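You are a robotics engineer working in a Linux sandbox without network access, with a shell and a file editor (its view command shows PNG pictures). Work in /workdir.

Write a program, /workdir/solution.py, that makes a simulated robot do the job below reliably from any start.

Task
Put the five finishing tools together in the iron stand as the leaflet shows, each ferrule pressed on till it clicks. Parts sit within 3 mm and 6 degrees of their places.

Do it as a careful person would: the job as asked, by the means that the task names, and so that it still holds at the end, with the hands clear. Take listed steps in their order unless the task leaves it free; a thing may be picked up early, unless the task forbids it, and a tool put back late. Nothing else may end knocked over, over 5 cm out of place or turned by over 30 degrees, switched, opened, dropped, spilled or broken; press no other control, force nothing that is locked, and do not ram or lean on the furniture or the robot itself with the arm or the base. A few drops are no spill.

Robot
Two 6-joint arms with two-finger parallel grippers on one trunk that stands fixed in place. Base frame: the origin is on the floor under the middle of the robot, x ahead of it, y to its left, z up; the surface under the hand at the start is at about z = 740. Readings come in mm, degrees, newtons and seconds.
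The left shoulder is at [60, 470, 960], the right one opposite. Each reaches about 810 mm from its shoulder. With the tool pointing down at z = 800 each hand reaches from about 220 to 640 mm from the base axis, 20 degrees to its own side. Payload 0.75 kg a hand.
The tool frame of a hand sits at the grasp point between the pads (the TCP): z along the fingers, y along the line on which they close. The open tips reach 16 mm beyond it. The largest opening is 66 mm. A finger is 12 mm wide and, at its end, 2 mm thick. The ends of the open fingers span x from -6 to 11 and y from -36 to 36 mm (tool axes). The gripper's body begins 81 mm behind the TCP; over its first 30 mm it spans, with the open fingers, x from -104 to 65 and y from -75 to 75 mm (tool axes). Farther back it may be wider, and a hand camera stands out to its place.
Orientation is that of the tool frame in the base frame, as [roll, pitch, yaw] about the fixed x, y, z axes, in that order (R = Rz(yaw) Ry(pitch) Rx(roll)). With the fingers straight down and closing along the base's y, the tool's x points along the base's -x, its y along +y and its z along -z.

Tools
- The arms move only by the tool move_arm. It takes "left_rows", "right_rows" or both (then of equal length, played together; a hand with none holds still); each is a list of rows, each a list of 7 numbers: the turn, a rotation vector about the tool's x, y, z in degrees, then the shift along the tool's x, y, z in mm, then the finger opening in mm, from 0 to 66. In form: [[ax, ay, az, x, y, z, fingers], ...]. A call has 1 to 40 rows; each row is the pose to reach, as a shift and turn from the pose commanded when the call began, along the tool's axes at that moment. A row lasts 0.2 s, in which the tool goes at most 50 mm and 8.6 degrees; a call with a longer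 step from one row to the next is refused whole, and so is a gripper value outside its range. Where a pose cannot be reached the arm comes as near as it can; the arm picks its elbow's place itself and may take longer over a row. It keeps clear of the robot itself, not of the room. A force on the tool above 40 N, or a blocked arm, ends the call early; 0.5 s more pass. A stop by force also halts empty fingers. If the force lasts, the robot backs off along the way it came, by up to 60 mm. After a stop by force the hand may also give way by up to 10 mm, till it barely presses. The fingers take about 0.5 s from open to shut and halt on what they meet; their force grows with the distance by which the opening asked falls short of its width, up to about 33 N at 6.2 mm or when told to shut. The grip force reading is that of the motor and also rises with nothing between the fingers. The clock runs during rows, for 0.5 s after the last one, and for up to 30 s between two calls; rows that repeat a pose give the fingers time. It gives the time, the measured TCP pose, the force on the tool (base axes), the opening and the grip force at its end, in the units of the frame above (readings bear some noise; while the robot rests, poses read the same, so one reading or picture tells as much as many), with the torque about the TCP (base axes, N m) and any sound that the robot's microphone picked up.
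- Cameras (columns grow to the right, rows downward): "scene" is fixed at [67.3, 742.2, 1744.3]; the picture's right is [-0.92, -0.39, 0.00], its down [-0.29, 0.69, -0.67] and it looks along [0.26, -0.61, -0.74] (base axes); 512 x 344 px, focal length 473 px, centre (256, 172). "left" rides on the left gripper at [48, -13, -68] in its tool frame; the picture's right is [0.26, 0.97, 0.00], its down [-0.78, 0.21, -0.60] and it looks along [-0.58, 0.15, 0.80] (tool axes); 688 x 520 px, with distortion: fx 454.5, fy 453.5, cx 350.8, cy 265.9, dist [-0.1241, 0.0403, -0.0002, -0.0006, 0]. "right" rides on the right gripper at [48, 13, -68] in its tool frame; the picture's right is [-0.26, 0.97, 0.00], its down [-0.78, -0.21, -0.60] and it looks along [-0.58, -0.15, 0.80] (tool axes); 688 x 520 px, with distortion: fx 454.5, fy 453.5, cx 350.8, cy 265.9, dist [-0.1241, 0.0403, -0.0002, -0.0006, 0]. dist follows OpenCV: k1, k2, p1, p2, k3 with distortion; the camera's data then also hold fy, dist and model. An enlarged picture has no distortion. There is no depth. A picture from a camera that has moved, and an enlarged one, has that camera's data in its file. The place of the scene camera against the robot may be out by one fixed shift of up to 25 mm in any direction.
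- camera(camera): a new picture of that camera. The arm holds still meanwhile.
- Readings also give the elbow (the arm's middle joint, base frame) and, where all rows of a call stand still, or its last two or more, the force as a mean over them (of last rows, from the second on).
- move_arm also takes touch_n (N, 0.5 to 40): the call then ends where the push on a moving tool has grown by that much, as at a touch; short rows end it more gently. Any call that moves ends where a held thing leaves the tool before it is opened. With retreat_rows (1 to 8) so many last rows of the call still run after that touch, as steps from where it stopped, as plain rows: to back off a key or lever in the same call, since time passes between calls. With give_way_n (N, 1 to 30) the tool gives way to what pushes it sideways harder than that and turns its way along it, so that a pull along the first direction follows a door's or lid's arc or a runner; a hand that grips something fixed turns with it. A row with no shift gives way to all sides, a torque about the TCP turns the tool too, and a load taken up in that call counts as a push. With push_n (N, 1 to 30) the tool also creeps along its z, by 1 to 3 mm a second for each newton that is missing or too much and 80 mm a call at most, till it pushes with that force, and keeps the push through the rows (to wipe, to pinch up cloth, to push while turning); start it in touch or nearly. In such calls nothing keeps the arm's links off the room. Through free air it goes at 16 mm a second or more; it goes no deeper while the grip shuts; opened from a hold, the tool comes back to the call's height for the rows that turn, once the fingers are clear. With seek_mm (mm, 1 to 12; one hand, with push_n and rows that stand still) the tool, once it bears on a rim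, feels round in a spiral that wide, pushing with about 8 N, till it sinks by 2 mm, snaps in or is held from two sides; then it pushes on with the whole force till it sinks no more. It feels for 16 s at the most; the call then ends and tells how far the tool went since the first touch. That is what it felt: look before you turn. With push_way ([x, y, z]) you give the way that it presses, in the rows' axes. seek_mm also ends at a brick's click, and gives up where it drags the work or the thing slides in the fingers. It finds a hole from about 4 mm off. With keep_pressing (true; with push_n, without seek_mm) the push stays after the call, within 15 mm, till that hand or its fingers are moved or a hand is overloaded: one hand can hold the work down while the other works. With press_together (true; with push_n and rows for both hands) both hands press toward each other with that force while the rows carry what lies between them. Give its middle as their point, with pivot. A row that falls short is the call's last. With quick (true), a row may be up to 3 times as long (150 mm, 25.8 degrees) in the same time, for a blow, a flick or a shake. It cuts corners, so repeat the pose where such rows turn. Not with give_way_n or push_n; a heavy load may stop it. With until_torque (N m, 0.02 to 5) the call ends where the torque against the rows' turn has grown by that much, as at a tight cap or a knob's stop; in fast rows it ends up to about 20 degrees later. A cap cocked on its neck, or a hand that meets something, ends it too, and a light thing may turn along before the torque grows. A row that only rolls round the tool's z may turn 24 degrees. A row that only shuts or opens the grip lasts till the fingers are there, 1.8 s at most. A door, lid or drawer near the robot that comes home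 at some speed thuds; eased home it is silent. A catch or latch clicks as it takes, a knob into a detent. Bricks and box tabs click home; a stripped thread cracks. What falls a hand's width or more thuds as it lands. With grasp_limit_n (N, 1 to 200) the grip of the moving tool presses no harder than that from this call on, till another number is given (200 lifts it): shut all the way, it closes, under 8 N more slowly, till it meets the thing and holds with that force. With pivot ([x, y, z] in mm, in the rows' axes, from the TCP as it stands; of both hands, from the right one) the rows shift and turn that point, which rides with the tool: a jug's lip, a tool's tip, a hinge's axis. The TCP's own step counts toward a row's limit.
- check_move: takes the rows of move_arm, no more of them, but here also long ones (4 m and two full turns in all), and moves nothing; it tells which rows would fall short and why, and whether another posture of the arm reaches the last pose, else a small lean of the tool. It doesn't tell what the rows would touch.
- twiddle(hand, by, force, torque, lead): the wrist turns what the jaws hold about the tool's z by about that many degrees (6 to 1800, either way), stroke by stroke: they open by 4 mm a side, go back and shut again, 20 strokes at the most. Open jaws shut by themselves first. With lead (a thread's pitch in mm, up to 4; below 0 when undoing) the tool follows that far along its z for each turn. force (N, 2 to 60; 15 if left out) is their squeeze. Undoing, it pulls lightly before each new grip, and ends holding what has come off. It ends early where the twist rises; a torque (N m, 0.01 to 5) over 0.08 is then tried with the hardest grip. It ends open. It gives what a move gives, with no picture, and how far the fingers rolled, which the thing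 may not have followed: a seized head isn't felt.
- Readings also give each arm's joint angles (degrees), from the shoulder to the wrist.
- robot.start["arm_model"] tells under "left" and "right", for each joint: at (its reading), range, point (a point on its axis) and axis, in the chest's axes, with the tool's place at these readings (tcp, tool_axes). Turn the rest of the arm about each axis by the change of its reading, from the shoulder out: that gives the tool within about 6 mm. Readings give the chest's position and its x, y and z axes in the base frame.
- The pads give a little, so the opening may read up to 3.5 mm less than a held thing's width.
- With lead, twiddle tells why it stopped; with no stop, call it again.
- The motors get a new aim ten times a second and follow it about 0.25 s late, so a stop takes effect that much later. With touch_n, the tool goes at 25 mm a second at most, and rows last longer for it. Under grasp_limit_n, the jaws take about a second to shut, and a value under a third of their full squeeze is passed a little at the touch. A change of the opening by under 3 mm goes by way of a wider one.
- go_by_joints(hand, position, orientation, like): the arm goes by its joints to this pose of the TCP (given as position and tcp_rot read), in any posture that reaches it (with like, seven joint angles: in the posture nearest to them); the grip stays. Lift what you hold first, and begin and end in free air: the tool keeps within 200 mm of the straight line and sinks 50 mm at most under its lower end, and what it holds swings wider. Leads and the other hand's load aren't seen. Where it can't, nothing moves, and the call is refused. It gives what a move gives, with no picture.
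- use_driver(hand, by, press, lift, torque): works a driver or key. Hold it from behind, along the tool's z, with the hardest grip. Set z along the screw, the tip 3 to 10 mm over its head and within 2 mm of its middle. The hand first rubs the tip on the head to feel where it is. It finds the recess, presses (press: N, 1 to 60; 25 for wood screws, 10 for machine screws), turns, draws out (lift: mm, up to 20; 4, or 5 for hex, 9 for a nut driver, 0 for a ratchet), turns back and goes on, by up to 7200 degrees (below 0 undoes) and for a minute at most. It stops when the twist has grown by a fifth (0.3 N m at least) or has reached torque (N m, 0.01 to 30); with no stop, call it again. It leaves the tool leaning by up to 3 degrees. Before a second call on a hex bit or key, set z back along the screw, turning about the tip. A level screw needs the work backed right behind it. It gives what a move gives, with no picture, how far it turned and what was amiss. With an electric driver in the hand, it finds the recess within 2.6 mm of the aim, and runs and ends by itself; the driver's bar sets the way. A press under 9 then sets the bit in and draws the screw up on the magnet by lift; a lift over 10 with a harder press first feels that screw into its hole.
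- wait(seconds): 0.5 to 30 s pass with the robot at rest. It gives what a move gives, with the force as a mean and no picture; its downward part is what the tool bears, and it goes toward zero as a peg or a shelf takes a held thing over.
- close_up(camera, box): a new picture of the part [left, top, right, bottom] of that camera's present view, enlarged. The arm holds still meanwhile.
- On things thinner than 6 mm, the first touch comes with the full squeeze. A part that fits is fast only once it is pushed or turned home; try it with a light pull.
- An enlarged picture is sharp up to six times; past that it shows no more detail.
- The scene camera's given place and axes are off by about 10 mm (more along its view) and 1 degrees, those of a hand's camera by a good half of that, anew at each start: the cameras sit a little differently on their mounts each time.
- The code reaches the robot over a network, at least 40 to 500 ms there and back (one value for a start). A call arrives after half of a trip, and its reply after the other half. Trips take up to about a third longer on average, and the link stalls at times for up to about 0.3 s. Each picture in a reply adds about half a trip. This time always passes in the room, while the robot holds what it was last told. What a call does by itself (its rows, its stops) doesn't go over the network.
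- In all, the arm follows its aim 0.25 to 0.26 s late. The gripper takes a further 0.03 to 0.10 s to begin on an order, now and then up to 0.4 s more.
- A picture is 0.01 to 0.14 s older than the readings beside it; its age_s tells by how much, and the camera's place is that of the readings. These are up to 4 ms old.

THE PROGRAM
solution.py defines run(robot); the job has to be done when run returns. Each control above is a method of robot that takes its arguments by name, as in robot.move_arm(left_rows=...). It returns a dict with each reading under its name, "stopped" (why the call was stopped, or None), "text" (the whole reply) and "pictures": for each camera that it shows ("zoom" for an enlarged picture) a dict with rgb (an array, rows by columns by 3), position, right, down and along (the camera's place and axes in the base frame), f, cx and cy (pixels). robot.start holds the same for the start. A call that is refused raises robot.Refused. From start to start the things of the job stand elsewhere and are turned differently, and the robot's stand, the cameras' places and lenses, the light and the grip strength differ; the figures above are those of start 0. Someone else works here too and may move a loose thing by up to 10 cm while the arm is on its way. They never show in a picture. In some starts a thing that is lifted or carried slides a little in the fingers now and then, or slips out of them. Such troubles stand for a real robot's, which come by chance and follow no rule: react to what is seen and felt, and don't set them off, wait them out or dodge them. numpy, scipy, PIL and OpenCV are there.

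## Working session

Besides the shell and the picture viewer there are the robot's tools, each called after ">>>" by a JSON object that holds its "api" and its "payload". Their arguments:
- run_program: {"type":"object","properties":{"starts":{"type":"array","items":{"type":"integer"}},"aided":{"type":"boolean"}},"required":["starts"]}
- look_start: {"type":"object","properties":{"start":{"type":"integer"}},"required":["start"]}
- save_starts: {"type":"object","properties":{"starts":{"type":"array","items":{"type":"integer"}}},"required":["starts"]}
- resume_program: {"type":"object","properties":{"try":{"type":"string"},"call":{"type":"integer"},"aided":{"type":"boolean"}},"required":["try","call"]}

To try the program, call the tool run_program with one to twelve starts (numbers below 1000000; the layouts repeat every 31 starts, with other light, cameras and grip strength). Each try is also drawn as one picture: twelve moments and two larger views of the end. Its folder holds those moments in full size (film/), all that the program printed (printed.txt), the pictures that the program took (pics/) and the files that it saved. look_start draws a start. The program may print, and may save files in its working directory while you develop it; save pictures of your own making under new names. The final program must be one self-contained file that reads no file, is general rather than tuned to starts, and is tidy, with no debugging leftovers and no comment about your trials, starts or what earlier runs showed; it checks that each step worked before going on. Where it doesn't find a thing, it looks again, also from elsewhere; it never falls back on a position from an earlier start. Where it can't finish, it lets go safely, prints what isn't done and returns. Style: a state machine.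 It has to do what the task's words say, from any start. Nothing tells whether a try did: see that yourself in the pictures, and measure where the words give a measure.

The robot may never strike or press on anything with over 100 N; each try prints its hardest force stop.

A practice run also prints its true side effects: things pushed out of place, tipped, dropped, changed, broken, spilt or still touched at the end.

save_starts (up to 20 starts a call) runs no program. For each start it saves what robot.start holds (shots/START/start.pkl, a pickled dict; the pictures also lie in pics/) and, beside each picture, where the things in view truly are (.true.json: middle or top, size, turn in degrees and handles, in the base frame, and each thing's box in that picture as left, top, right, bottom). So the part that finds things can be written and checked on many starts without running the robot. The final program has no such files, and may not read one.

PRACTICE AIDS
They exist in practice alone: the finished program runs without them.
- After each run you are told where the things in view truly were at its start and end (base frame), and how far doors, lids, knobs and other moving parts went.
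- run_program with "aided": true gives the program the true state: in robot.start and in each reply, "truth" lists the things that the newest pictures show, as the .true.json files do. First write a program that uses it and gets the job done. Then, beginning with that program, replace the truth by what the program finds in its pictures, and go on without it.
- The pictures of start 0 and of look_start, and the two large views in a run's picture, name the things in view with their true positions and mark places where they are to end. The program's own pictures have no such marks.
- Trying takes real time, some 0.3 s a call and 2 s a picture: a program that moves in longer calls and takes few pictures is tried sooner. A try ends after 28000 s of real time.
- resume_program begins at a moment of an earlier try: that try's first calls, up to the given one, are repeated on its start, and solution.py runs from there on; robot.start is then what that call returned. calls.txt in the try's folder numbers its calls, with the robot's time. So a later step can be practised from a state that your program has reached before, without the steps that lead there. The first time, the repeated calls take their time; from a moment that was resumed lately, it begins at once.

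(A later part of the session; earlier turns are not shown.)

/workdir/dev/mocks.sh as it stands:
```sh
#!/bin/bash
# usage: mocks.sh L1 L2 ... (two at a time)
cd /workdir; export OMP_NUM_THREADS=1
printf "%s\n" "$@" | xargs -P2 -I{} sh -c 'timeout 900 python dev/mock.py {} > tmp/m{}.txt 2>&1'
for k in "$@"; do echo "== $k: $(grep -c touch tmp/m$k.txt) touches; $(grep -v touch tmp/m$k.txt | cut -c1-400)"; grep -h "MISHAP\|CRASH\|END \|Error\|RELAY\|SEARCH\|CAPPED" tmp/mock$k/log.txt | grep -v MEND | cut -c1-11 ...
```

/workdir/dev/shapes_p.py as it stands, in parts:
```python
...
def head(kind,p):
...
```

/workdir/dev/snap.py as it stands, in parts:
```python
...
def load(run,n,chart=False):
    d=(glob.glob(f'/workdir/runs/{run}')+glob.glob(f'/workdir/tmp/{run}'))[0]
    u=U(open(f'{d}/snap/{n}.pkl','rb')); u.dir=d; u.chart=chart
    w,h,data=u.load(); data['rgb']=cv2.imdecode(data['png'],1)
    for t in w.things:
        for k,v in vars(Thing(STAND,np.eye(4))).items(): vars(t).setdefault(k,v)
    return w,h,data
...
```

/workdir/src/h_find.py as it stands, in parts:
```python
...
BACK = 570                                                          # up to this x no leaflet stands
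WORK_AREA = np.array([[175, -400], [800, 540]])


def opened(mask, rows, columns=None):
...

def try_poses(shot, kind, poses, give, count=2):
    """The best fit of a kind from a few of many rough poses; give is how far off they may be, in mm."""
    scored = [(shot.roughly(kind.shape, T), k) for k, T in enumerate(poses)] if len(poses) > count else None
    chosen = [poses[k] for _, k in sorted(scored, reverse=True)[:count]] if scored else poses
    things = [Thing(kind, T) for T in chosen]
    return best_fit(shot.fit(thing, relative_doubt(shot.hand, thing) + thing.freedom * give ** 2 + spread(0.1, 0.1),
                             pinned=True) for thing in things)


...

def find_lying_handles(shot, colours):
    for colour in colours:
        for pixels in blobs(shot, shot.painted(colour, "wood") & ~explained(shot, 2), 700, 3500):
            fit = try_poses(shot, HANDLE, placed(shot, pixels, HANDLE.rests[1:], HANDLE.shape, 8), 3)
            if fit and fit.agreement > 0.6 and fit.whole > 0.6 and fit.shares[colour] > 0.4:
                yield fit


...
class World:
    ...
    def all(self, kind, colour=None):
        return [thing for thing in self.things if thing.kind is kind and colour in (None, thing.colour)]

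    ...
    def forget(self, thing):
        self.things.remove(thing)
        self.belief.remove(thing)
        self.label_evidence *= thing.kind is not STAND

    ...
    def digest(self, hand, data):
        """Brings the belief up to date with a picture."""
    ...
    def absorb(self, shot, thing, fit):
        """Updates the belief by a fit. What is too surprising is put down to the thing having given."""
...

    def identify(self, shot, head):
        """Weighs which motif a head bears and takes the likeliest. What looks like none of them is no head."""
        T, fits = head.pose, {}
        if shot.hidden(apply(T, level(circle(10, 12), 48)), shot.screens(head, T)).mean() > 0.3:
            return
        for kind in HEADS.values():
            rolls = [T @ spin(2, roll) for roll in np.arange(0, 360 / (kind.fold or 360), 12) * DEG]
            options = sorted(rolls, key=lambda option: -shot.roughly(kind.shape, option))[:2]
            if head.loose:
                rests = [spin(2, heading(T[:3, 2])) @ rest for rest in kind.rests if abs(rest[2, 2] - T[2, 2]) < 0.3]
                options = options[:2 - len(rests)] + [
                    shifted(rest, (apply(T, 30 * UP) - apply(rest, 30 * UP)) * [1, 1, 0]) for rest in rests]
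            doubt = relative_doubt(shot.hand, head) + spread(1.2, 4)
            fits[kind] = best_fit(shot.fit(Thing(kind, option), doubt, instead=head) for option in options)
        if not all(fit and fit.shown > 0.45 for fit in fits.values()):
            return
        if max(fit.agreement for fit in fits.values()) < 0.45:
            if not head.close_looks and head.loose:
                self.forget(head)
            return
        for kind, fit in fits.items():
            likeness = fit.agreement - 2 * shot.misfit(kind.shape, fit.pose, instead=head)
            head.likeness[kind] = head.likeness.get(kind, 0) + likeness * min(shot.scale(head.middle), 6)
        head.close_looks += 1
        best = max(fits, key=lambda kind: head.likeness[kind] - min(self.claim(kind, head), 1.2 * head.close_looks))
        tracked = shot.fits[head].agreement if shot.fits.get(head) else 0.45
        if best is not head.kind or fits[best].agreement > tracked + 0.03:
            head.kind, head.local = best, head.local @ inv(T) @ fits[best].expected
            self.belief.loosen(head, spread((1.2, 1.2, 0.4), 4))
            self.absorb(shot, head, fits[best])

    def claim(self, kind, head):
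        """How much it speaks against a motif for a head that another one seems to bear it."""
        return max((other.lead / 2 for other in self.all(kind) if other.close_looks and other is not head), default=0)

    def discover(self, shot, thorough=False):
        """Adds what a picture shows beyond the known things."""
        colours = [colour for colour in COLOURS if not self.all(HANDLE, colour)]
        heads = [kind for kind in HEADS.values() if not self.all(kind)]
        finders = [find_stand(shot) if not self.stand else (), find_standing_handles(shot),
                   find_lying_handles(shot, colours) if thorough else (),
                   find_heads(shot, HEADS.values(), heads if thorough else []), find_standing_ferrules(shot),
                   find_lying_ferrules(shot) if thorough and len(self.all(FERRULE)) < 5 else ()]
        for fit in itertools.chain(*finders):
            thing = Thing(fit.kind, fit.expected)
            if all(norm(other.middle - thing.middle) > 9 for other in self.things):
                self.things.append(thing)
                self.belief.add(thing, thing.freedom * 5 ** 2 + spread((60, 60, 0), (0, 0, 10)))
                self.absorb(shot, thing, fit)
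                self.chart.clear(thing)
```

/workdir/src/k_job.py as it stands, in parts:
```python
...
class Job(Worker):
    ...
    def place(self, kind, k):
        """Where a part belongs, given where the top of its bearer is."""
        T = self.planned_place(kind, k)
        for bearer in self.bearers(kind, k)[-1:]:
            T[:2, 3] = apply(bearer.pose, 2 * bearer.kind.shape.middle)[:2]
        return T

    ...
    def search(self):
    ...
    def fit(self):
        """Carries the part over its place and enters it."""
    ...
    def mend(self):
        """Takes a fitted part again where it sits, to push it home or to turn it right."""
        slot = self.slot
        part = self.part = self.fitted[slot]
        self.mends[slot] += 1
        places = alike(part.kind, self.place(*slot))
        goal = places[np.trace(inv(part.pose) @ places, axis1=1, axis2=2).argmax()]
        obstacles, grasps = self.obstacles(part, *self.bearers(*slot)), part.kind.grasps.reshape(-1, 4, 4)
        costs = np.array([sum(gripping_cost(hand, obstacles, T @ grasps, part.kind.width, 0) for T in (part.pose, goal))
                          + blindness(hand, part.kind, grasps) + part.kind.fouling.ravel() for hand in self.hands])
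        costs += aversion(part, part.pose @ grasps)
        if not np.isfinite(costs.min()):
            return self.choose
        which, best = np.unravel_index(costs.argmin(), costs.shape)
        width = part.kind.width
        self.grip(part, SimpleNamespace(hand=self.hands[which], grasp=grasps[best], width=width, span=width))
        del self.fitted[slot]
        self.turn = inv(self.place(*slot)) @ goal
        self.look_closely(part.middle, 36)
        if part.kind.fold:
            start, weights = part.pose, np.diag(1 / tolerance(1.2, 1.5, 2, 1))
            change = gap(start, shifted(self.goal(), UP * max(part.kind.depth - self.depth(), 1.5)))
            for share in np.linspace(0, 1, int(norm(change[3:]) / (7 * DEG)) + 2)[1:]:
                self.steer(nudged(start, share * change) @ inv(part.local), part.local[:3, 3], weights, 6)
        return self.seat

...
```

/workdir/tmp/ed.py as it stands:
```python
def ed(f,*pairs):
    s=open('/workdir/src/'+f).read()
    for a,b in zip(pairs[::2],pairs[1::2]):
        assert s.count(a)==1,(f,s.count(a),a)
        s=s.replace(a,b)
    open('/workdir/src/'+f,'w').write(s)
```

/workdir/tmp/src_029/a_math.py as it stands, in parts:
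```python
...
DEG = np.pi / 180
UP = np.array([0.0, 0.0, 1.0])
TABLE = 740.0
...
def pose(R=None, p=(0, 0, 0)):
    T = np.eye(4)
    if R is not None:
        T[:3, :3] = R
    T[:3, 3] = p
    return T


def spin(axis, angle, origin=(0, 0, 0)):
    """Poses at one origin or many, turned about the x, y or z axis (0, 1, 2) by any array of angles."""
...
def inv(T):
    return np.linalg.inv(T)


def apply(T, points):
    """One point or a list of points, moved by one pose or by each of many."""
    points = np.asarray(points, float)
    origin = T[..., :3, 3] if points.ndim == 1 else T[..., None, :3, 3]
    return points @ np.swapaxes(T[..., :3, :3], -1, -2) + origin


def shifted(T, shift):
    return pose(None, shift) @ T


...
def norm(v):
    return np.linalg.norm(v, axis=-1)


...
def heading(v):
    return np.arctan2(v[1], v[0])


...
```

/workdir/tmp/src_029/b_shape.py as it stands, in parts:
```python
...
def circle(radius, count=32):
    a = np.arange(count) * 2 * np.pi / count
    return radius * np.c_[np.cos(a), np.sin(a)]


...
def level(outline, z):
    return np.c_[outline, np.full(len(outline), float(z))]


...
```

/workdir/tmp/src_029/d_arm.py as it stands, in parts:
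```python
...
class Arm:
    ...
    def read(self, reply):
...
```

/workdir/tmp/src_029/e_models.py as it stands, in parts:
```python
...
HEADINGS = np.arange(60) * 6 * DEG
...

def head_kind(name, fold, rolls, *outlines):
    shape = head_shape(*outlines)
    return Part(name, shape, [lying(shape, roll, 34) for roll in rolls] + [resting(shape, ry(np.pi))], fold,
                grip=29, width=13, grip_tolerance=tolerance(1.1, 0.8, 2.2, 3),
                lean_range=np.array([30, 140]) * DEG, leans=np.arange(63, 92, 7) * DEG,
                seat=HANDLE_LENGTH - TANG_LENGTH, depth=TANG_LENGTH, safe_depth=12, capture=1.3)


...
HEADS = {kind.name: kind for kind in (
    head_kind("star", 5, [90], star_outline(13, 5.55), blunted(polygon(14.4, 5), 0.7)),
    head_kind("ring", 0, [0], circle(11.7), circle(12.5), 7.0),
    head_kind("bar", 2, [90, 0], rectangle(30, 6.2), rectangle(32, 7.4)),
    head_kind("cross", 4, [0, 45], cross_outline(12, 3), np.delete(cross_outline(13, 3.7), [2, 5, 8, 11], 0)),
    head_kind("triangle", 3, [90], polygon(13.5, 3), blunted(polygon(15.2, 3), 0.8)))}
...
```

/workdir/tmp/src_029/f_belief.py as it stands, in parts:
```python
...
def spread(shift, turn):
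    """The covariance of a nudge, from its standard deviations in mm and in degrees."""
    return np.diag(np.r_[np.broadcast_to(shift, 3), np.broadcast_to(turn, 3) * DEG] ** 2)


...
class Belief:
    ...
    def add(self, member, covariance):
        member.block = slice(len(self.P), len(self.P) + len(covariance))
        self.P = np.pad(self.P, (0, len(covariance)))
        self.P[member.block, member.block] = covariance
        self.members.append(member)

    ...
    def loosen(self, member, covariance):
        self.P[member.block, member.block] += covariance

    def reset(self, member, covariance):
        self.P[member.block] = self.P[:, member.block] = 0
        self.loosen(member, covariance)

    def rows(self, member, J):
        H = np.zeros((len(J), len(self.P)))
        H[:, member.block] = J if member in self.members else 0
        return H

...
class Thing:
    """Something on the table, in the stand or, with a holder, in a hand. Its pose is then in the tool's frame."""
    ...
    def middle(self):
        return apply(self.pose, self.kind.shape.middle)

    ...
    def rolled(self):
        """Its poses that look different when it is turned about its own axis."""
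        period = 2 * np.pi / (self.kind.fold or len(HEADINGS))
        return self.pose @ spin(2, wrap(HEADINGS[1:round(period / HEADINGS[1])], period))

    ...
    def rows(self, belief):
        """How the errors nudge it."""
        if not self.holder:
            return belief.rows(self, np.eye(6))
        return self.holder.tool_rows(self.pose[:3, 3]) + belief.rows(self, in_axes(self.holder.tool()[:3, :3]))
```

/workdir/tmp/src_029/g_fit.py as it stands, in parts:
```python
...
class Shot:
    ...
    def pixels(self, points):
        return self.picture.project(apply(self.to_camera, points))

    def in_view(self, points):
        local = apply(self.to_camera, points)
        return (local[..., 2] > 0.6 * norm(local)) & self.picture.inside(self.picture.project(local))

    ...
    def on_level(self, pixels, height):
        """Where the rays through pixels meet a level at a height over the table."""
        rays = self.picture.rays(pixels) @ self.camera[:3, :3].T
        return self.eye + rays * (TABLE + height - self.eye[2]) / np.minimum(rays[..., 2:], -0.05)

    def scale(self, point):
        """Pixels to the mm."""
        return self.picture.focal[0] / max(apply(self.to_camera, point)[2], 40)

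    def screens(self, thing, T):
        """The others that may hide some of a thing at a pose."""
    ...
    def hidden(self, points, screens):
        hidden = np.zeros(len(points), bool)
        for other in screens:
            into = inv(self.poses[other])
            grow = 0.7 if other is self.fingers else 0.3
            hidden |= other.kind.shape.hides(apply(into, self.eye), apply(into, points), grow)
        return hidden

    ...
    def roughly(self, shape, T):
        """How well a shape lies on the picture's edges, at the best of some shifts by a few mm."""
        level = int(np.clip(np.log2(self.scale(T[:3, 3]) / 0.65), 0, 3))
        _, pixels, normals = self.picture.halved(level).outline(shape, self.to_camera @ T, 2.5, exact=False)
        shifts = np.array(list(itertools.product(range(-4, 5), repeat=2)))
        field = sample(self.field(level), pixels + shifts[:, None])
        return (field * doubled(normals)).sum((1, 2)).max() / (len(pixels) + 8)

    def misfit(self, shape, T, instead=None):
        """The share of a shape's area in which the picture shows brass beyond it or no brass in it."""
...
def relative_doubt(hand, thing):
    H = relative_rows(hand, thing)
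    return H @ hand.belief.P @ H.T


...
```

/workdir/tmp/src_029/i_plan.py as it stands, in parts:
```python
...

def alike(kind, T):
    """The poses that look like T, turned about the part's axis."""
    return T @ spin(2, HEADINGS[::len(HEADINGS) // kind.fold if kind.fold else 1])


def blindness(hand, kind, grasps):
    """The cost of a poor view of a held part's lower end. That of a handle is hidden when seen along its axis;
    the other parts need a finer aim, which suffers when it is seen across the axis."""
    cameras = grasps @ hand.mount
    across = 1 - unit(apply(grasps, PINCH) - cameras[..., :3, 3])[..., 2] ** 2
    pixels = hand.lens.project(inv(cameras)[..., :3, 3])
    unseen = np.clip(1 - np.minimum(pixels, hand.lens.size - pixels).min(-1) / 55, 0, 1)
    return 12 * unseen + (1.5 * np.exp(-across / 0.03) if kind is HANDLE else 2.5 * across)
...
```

View /workdir/tmp/a.png

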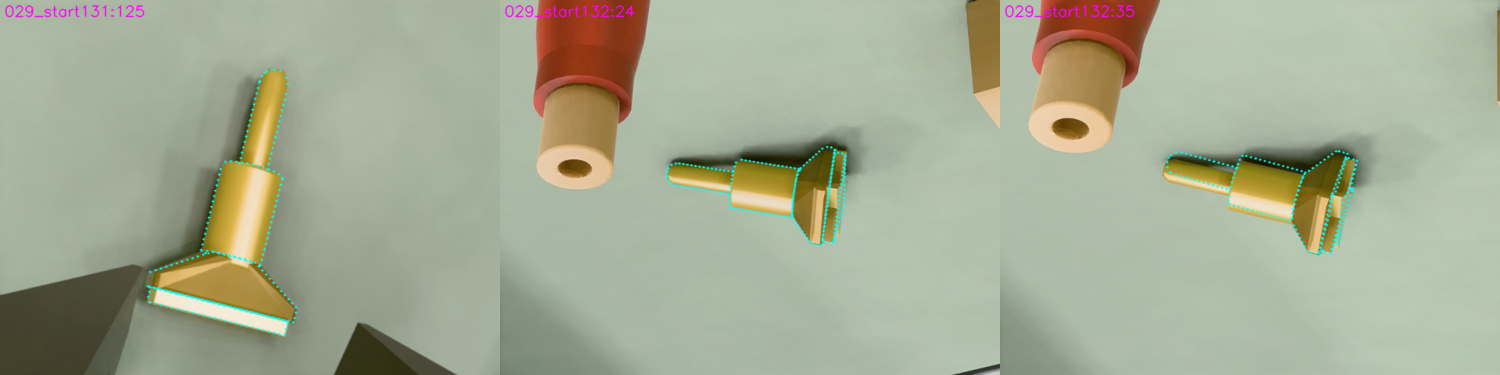

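```bash
cd /workdir; sed -n '/^def edge_field/,/^def doubled/p;/def tone/,/def project/p;/def edge_candidates/,/return/p' src/c_view.py; cat > tmp/t_id2.py <<'EOF'
import sys
sys.path.insert(0,'/workdir/dev')
from snap import *
for a in sys.argv[1:]:
    run,n=a.split(':'); w,h,d=load(run,n); sh=w.digest(h,d)
    t=min([t for t in w.things if t.kind.name in HEADS and sh.in_view(t.middle)],key=lambda t:norm(sh.pixels(t.middle)-sh.picture.size/2))
    T=t.pose; doubt=relative_doubt(sh.hand,t)+spread(1.2,4)
    for name in ('star','triangle'):
        kind=HEADS[name]; rest=spin(2,heading(T[:3,2]))@kind.rests[0]
        for label,P in (('level',shifted(rest,(apply(T,30*UP)-apply(rest,30*UP))*[1,1,0])),('ray',shifted(rest,(sh.on_level(sh.pixels(apply(T,30*UP)),apply(rest,30*UP)[2]-TABLE)-apply(rest,30*UP))*[1,1,0]))):
          for dl,D in (('free',doubt),('flat',relative_doubt(sh.hand,t)+spread((1.5,1.5,.3),(1,1,4)))):
            for c in (1,4):
                f=sh.fit(Thing(kind,P),D,c,instead=t); print(a,name,label,dl,c,f'{f.agreement:.2f} misfit {sh.misfit(kind.shape,f.pose,instead=t):.3f}',apply(f.pose,kind.shape.middle),f'tilt {np.arccos(f.pose[2,2])/DEG:.0f}')
EOF
OMP_NUM_THREADS=1 python tmp/t_id2.py 029_start132:24 029_start132:35 | grep -v " 4 " 
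```

```text
def edge_field(tone):
    """Each pixel's edge as a vector at twice the angle of its normal, nearly 1 long for a clear edge."""
    gx, gy = (cv2.Sobel(tone, -1, *order, scale=1 / 8) for order in ((1, 0), (0, 1)))
    ones = np.ones((1, 3))
    field = np.dstack([cv2.transform(gx * gx - gy * gy, ones), cv2.transform(2 * gx * gy, ones)])
    return field / (cv2.transform(gx * gx + gy * gy, ones) + 16)[..., None]


def doubled(normals):
    def tone(self):
        return np.sqrt(cv2.GaussianBlur(self.rgb.astype(np.float32), (0, 0), 0.7) + 6) * 16

    @cached_property
    def half(self):
        lens = {key: self.data[key] / 2 for key in ("f", "fy", "cx", "cy") if key in self.data}
        return Picture({**self.data, **lens, "rgb": cv2.resize(self.rgb, None, None, 0.5, 0.5, cv2.INTER_AREA)})

    def halved(self, times):
        return self.half.halved(times - 1) if times else self

    def project(self, points):
    def edge_candidates(self, pixels, normals, reach, count=4):
        """The strongest edges near each pixel: their offsets along the normal, and their strengths."""
        s = self.edge_profile(pixels, normals, reach)
        left, mid, right = s[:, :-2], s[:, 1:-1], s[:, 2:]
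        peaks = np.where((mid > left) & (mid >= right), mid, 0)
        offsets = np.arange(1 - reach, reach) + 0.5 * (right - left) / np.maximum(2 * mid - left - right, 1e-3)
        best = np.argsort(-peaks, 1)[:, :count]
        return np.take_along_axis(offsets, best, 1), np.take_along_axis(peaks, best, 1)
029_start132:24 star level free 1 0.48 misfit 0.039 [ 312.04 -191.57  746.06] tilt 79
029_start132:24 star level flat 1 0.60 misfit 0.000 [ 313.56 -189.19  749.15] tilt 79
029_start132:24 star ray free 1 0.49 misfit 0.040 [ 312.00 -191.60  746.03] tilt 80
029_start132:24 star ray flat 1 0.70 misfit 0.000 [ 313.39 -189.64  749.00] tilt 79
029_start132:24 triangle level free 1 0.69 misfit 0.001 [ 313.05 -189.02  751.27] tilt 80
029_start132:24 triangle level flat 1 0.33 misfit 0.078 [ 313.58 -187.82  750.42] tilt 87
029_start132:24 triangle ray free 1 0.67 misfit 0.002 [ 311.06 -192.39  749.04] tilt 82
029_start132:24 triangle ray flat 1 0.33 misfit 0.132 [ 310.77 -192.68  750.25] tilt 87
029_start132:35 star level free 1 0.48 misfit 0.039 [ 311.90 -191.37  746.22] tilt 78
029_start132:35 star level flat 1 0.57 misfit 0.000 [ 312.65 -189.78  748.70] tilt 79
029_start132:35 star ray free 1 0.49 misfit 0.039 [ 313.63 -188.38  748.31] tilt 77
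029_start132:35 star ray flat 1 0.65 misfit 0.000 [ 312.97 -189.48  749.01] tilt 79
029_start132:35 triangle level free 1 0.64 misfit 0.003 [ 310.85 -191.67  749.40] tilt 83
029_start132:35 triangle level flat 1 0.50 misfit 0.005 [ 312.33 -188.49  751.47] tilt 84
029_start132:35 triangle ray free 1 0.66 misfit 0.003 [ 311.37 -190.62  750.07] tilt 82
029_start132:35 triangle ray flat 1 0.47 misfit 0.004 [ 312.64 -188.06  751.77] tilt 84
```

```bash
cd /workdir; python - <<'EOF'
import re
p='/workdir/src/h_find.py'; s=open(p).read()
a=s.index('    def identify(self, shot, head):'); b=s.index('    def claim(self, kind, head):')
s=s[:a]+'''    def identify(self, shot, head):
        """Weighs which motif a head bears and takes the likeliest. What looks like none of them is no head."""
        T = head.pose
        if shot.hidden(apply(T, level(circle(10, 12), 48)), shot.screens(head, T)).mean() > 0.3:
            return
        guises = {kind: best_guise(shot, head, kind) for kind in HEADS.values()}
        if not all(guise and guise.fit.shown > 0.45 for guise in guises.values()):
            return
        if max(guise.fit.agreement for guise in guises.values()) < 0.45:
            if not head.close_looks and head.loose:
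                self.forget(head)
            return
        for kind, guise in guises.items():
            head.likeness[kind] = head.likeness.get(kind, 0) + guise.likeness * min(shot.scale(head.middle), 6)
        head.close_looks += 1
        best = max(guises, key=lambda kind: head.likeness[kind] - min(self.claim(kind, head), 1.2 * head.close_looks))
        guise, tracked = guises[best], shot.fits[head].agreement if shot.fits.get(head) else 0.45
        if best is not head.kind or guise.fit.agreement > tracked + (-0.03 if guise.at_rest else 0.05):
            head.kind, head.local = best, head.local @ inv(T) @ guise.fit.expected
            if guise.at_rest:
                self.belief.reset(head, head.freedom + ANYWHERE)
            else:
                self.belief.loosen(head, spread(1.2, 4))
            self.absorb(shot, head, guise.fit)

'''+s[b:]
open(p,'w').write(s)
EOF
cat > tmp/e1.py <<'EOF'
import sys; sys.path.insert(0,'tmp')
from ed import ed
ed('h_find.py',
'''def try_poses(shot, kind, poses, give, count=2):
''','''def try_poses(shot, kind, poses, give, count=2, instead=None):
''',
'''                             pinned=True) for thing in things)
''','''                             pinned=True, instead=instead) for thing in things)
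''',
'''def find_lying_handles(shot, colours):
''','''def best_guise(shot, head, kind):
    """How a head looks most like one of a kind: in one of that kind's rests or, less likely, in any other roll."""
    T, doubt = head.pose, relative_doubt(shot.hand, head) + spread(1.2, 4)
    rolls = sorted([T, *Thing(kind, T).rolled()[1::2]], key=lambda roll: -shot.roughly(kind.shape, roll))
    fits = [(shot.fit(Thing(kind, roll), doubt, instead=head), False) for roll in rolls[:2 - head.loose]]
    for rest in spin(2, heading(T[:3, 2])) @ kind.rests[:-1] if head.loose else ():
        if abs(rest[2, 2] - T[2, 2]) < 0.3:
            shank = apply(rest, 30 * UP)
            rest = shifted(rest, shot.on_level(shot.pixels(apply(T, 30 * UP)), shank[2] - TABLE) - shank)
            fits.append((try_poses(shot, kind, [nearest_alike(kind, rest, T)], 1, instead=head), True))
    guises = [SimpleNamespace(fit=fit, at_rest=at_rest,
                              likeness=fit.agreement - 2 * shot.misfit(kind.shape, fit.pose, head) + 0.1 * at_rest)
              for fit, at_rest in fits if fit]
    return max(guises, key=lambda guise: guise.likeness, default=None)


def find_lying_handles(shot, colours):
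''',
'''                self.belief.add(thing, thing.freedom * 5 ** 2 + spread((60, 60, 0), (0, 0, 10)))
''','''                self.belief.add(thing, thing.freedom * 5 ** 2 + ANYWHERE)
''',
'''WORK_AREA = np.array([[175, -400], [800, 540]])
''','''WORK_AREA = np.array([[175, -400], [800, 540]])
ANYWHERE = spread((60, 60, 0), (0, 0, 10))                          # the doubt about a thing that is seen anew
''')
ed('i_plan.py',
'''def alike(kind, T):
    """The poses that look like T, turned about the part's axis."""
    return T @ spin(2, HEADINGS[::len(HEADINGS) // kind.fold if kind.fold else 1])


''','')
ed('e_models.py',
'''def head_kind(name, fold, rolls, *outlines):
''','''def alike(kind, T):
    """The poses that look like T, turned about the part's axis."""
    return T @ spin(2, HEADINGS[::len(HEADINGS) // kind.fold if kind.fold else 1])


def nearest_alike(kind, T, other):
    poses = alike(kind, T)
    return poses[np.trace(inv(other) @ poses, axis1=1, axis2=2).argmax()]


def head_kind(name, fold, rolls, *outlines):
''')
ed('k_job.py',
'''        places = alike(part.kind, self.place(*slot))
        goal = places[np.trace(inv(part.pose) @ places, axis1=1, axis2=2).argmax()]
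''','''        goal = nearest_alike(part.kind, self.place(*slot), part.pose)
''')
EOF
python tmp/e1.py; python build.py dev; cat > dev/t_ident.py <<'EOF'
# single-step identification test on the close-ups before the first pick
import sys,re,time,glob,os
sys.path.insert(0,'/workdir/dev')
from snap import *
cv2.setNumThreads(1)
LAY=pickle.load(open('/workdir/dev/layouts.pkl','rb')); rows=[]
for d in sorted(sum((glob.glob('/workdir/runs/'+p) for p in sys.argv[1:]),[])):
    run=os.path.basename(d); truth=[t for t in LAY[int(run.split('start')[1])%31] if t['name'].endswith(' head')]; last=None; k=0
    for l in open(d+'/log.txt'):
        if ' PICK ' in l or ' SHOVE ' in l: break
        m=re.search(r' pic(\d+) zoom',l)
        if m: last=int(m[1])
        if ' ident ' in l:
            k+=1
            if k%2: continue
            w,h,data=load(run,last); sh=w.digest(h,data)
            hs=[t for t in w.things if t.kind.name in HEADS and sh.in_view(t.middle)]
            if not hs: continue
            t=min(hs,key=lambda t:norm(sh.pixels(t.middle)-sh.picture.size/2)); tr=min(truth,key=lambda x:norm(t.middle-x['centre']))
            if norm(t.middle-tr['centre'])>25: continue
            t.likeness={}; t.close_looks=0; t0=time.time(); w.identify(sh,t)
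            if not t.likeness: continue
            kind=HEADS[tr['name'].split()[0]]; margin=t.likeness[kind]-max(v for q,v in t.likeness.items() if q is not kind)
            rows.append((margin,abs(t.middle[2]-tr['centre'][2]),abs(np.arccos(t.pose[2,2])/DEG-tr['tilt']),time.time()-t0))
            if margin<0.15: print(run,last,kind.name,f'{margin:.2f}',np.array(list(t.likeness.values())),flush=True)
R=np.array(rows); print(len(R),'margin pct',np.percentile(R[:,0],[5,25,50]),'wrong',(R[:,0]<0).sum(),'z',np.percentile(R[:,1],[50,90,100]),'tilt',np.percentile(R[:,2],[50,90,100]),'time',R[:,3].mean())
EOF
export OMP_NUM_THREADS=1; time (python dev/t_ident.py '029_*' '027_*' > tmp/r_new.txt 2>&1 & SRC=/workdir/tmp/src_029 python dev/t_ident.py '029_*' '027_*' > tmp/r_old.txt 2>&1; wait); cat tmp/r_old.txt; echo; cat tmp/r_new.txt
```

```text
027_start111 14 cross 0.13 [ 4.43  4.34  4.40  4.56  4.42]
027_start116 38 cross -0.01 [ 3.63  3.53  3.01  3.63  3.47]
027_start26 22 star 0.08 [ 4.75  4.44  2.57  4.67  4.63]
029_start129 19 ring -0.02 [ 3.88  4.33  2.56  4.06  4.35]
029_start130 20 cross -0.00 [ 3.79  3.41  3.75  3.79  3.63]
029_start132 35 star -1.07 [ 2.12  1.73  1.71  2.08  3.19]
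118 margin pct [ 0.19  0.86  1.46] wrong 4 z [ 0.74  1.95  6.53] tilt [ 0.25  1.22  9.42] time 0.35863541950613764

029_start128 3 star 0.03 [ 4.52  3.84  4.21  4.39  4.49]
029_start129 19 ring 0.01 [ 4.51  4.91  4.18  4.90  4.17]
029_start130 20 cross 0.02 [ 4.31  4.15  3.67  4.32  3.64]
119 margin pct [ 0.27  1.00  1.67] wrong 0 z [ 0.41  0.90  2.14] tilt [ 0.26  0.92  3.84] time 0.4108070205239689
real	1m6.523s
user	2m5.334s
sys	0m0.555s
```

```bash
cd /workdir; awk 'length>120 {print FILENAME": "FNR}' src/*.py; timeout 570 dev/mocks.sh 7 8 | cut -c1-330
```

```text
== 7: 0 touches; 7 calls 852 red[-100, 0, 10] star[-100, 0, 80] yellow[-50, 0, 10] ring[-50, 0, 80] green[0, 0, 10] bar[0, 0, 80] blue[50, 0, 10] cross[50, 0, 80] white[100, 0, 10] triangle[100, 0, 80] ferrule[-100, 0, 87] ferrule[50, 0, 87] ferrule[-50, 0, 87] ferrule[100, 0, 87] ferrule[0, 0, 87]
[39 t39 c21] SEARCH ["the green tool's bar"]
[78 t78 c37] SEARCH ["the green tool's bar"]
[112 t112 c52] SEARCH ["the green tool's bar"]
[852 t852 c159] END real 3 min, rss 279 MB
== 8: 0 touches; 8 calls 781 red[-100, 0, 10] star[-100, 0, 80] yellow[-50, 0, 10] ring[-50, 0, 80] green[0, 0, 10] bar[0, 0, 80] blue[50, 0, 10] cross[50, 0, 80] white[100, 0, 10] triangle[100, 0, 80] ferrule[-100, 0, 87] ferrule[-50, 0, 87] ferrule[0, 0, 87] ferrule[100, 0, 87] ferrule[50, 0, 87]
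[41 t41 c22] SEARCH ["the red tool's ferrule", "the yellow tool's ferrule", "the green tool's ferrule", "the b
[61 t61 c28] RELAY 
[781 t781 c128] END real 2 min, rss 257 MB
```

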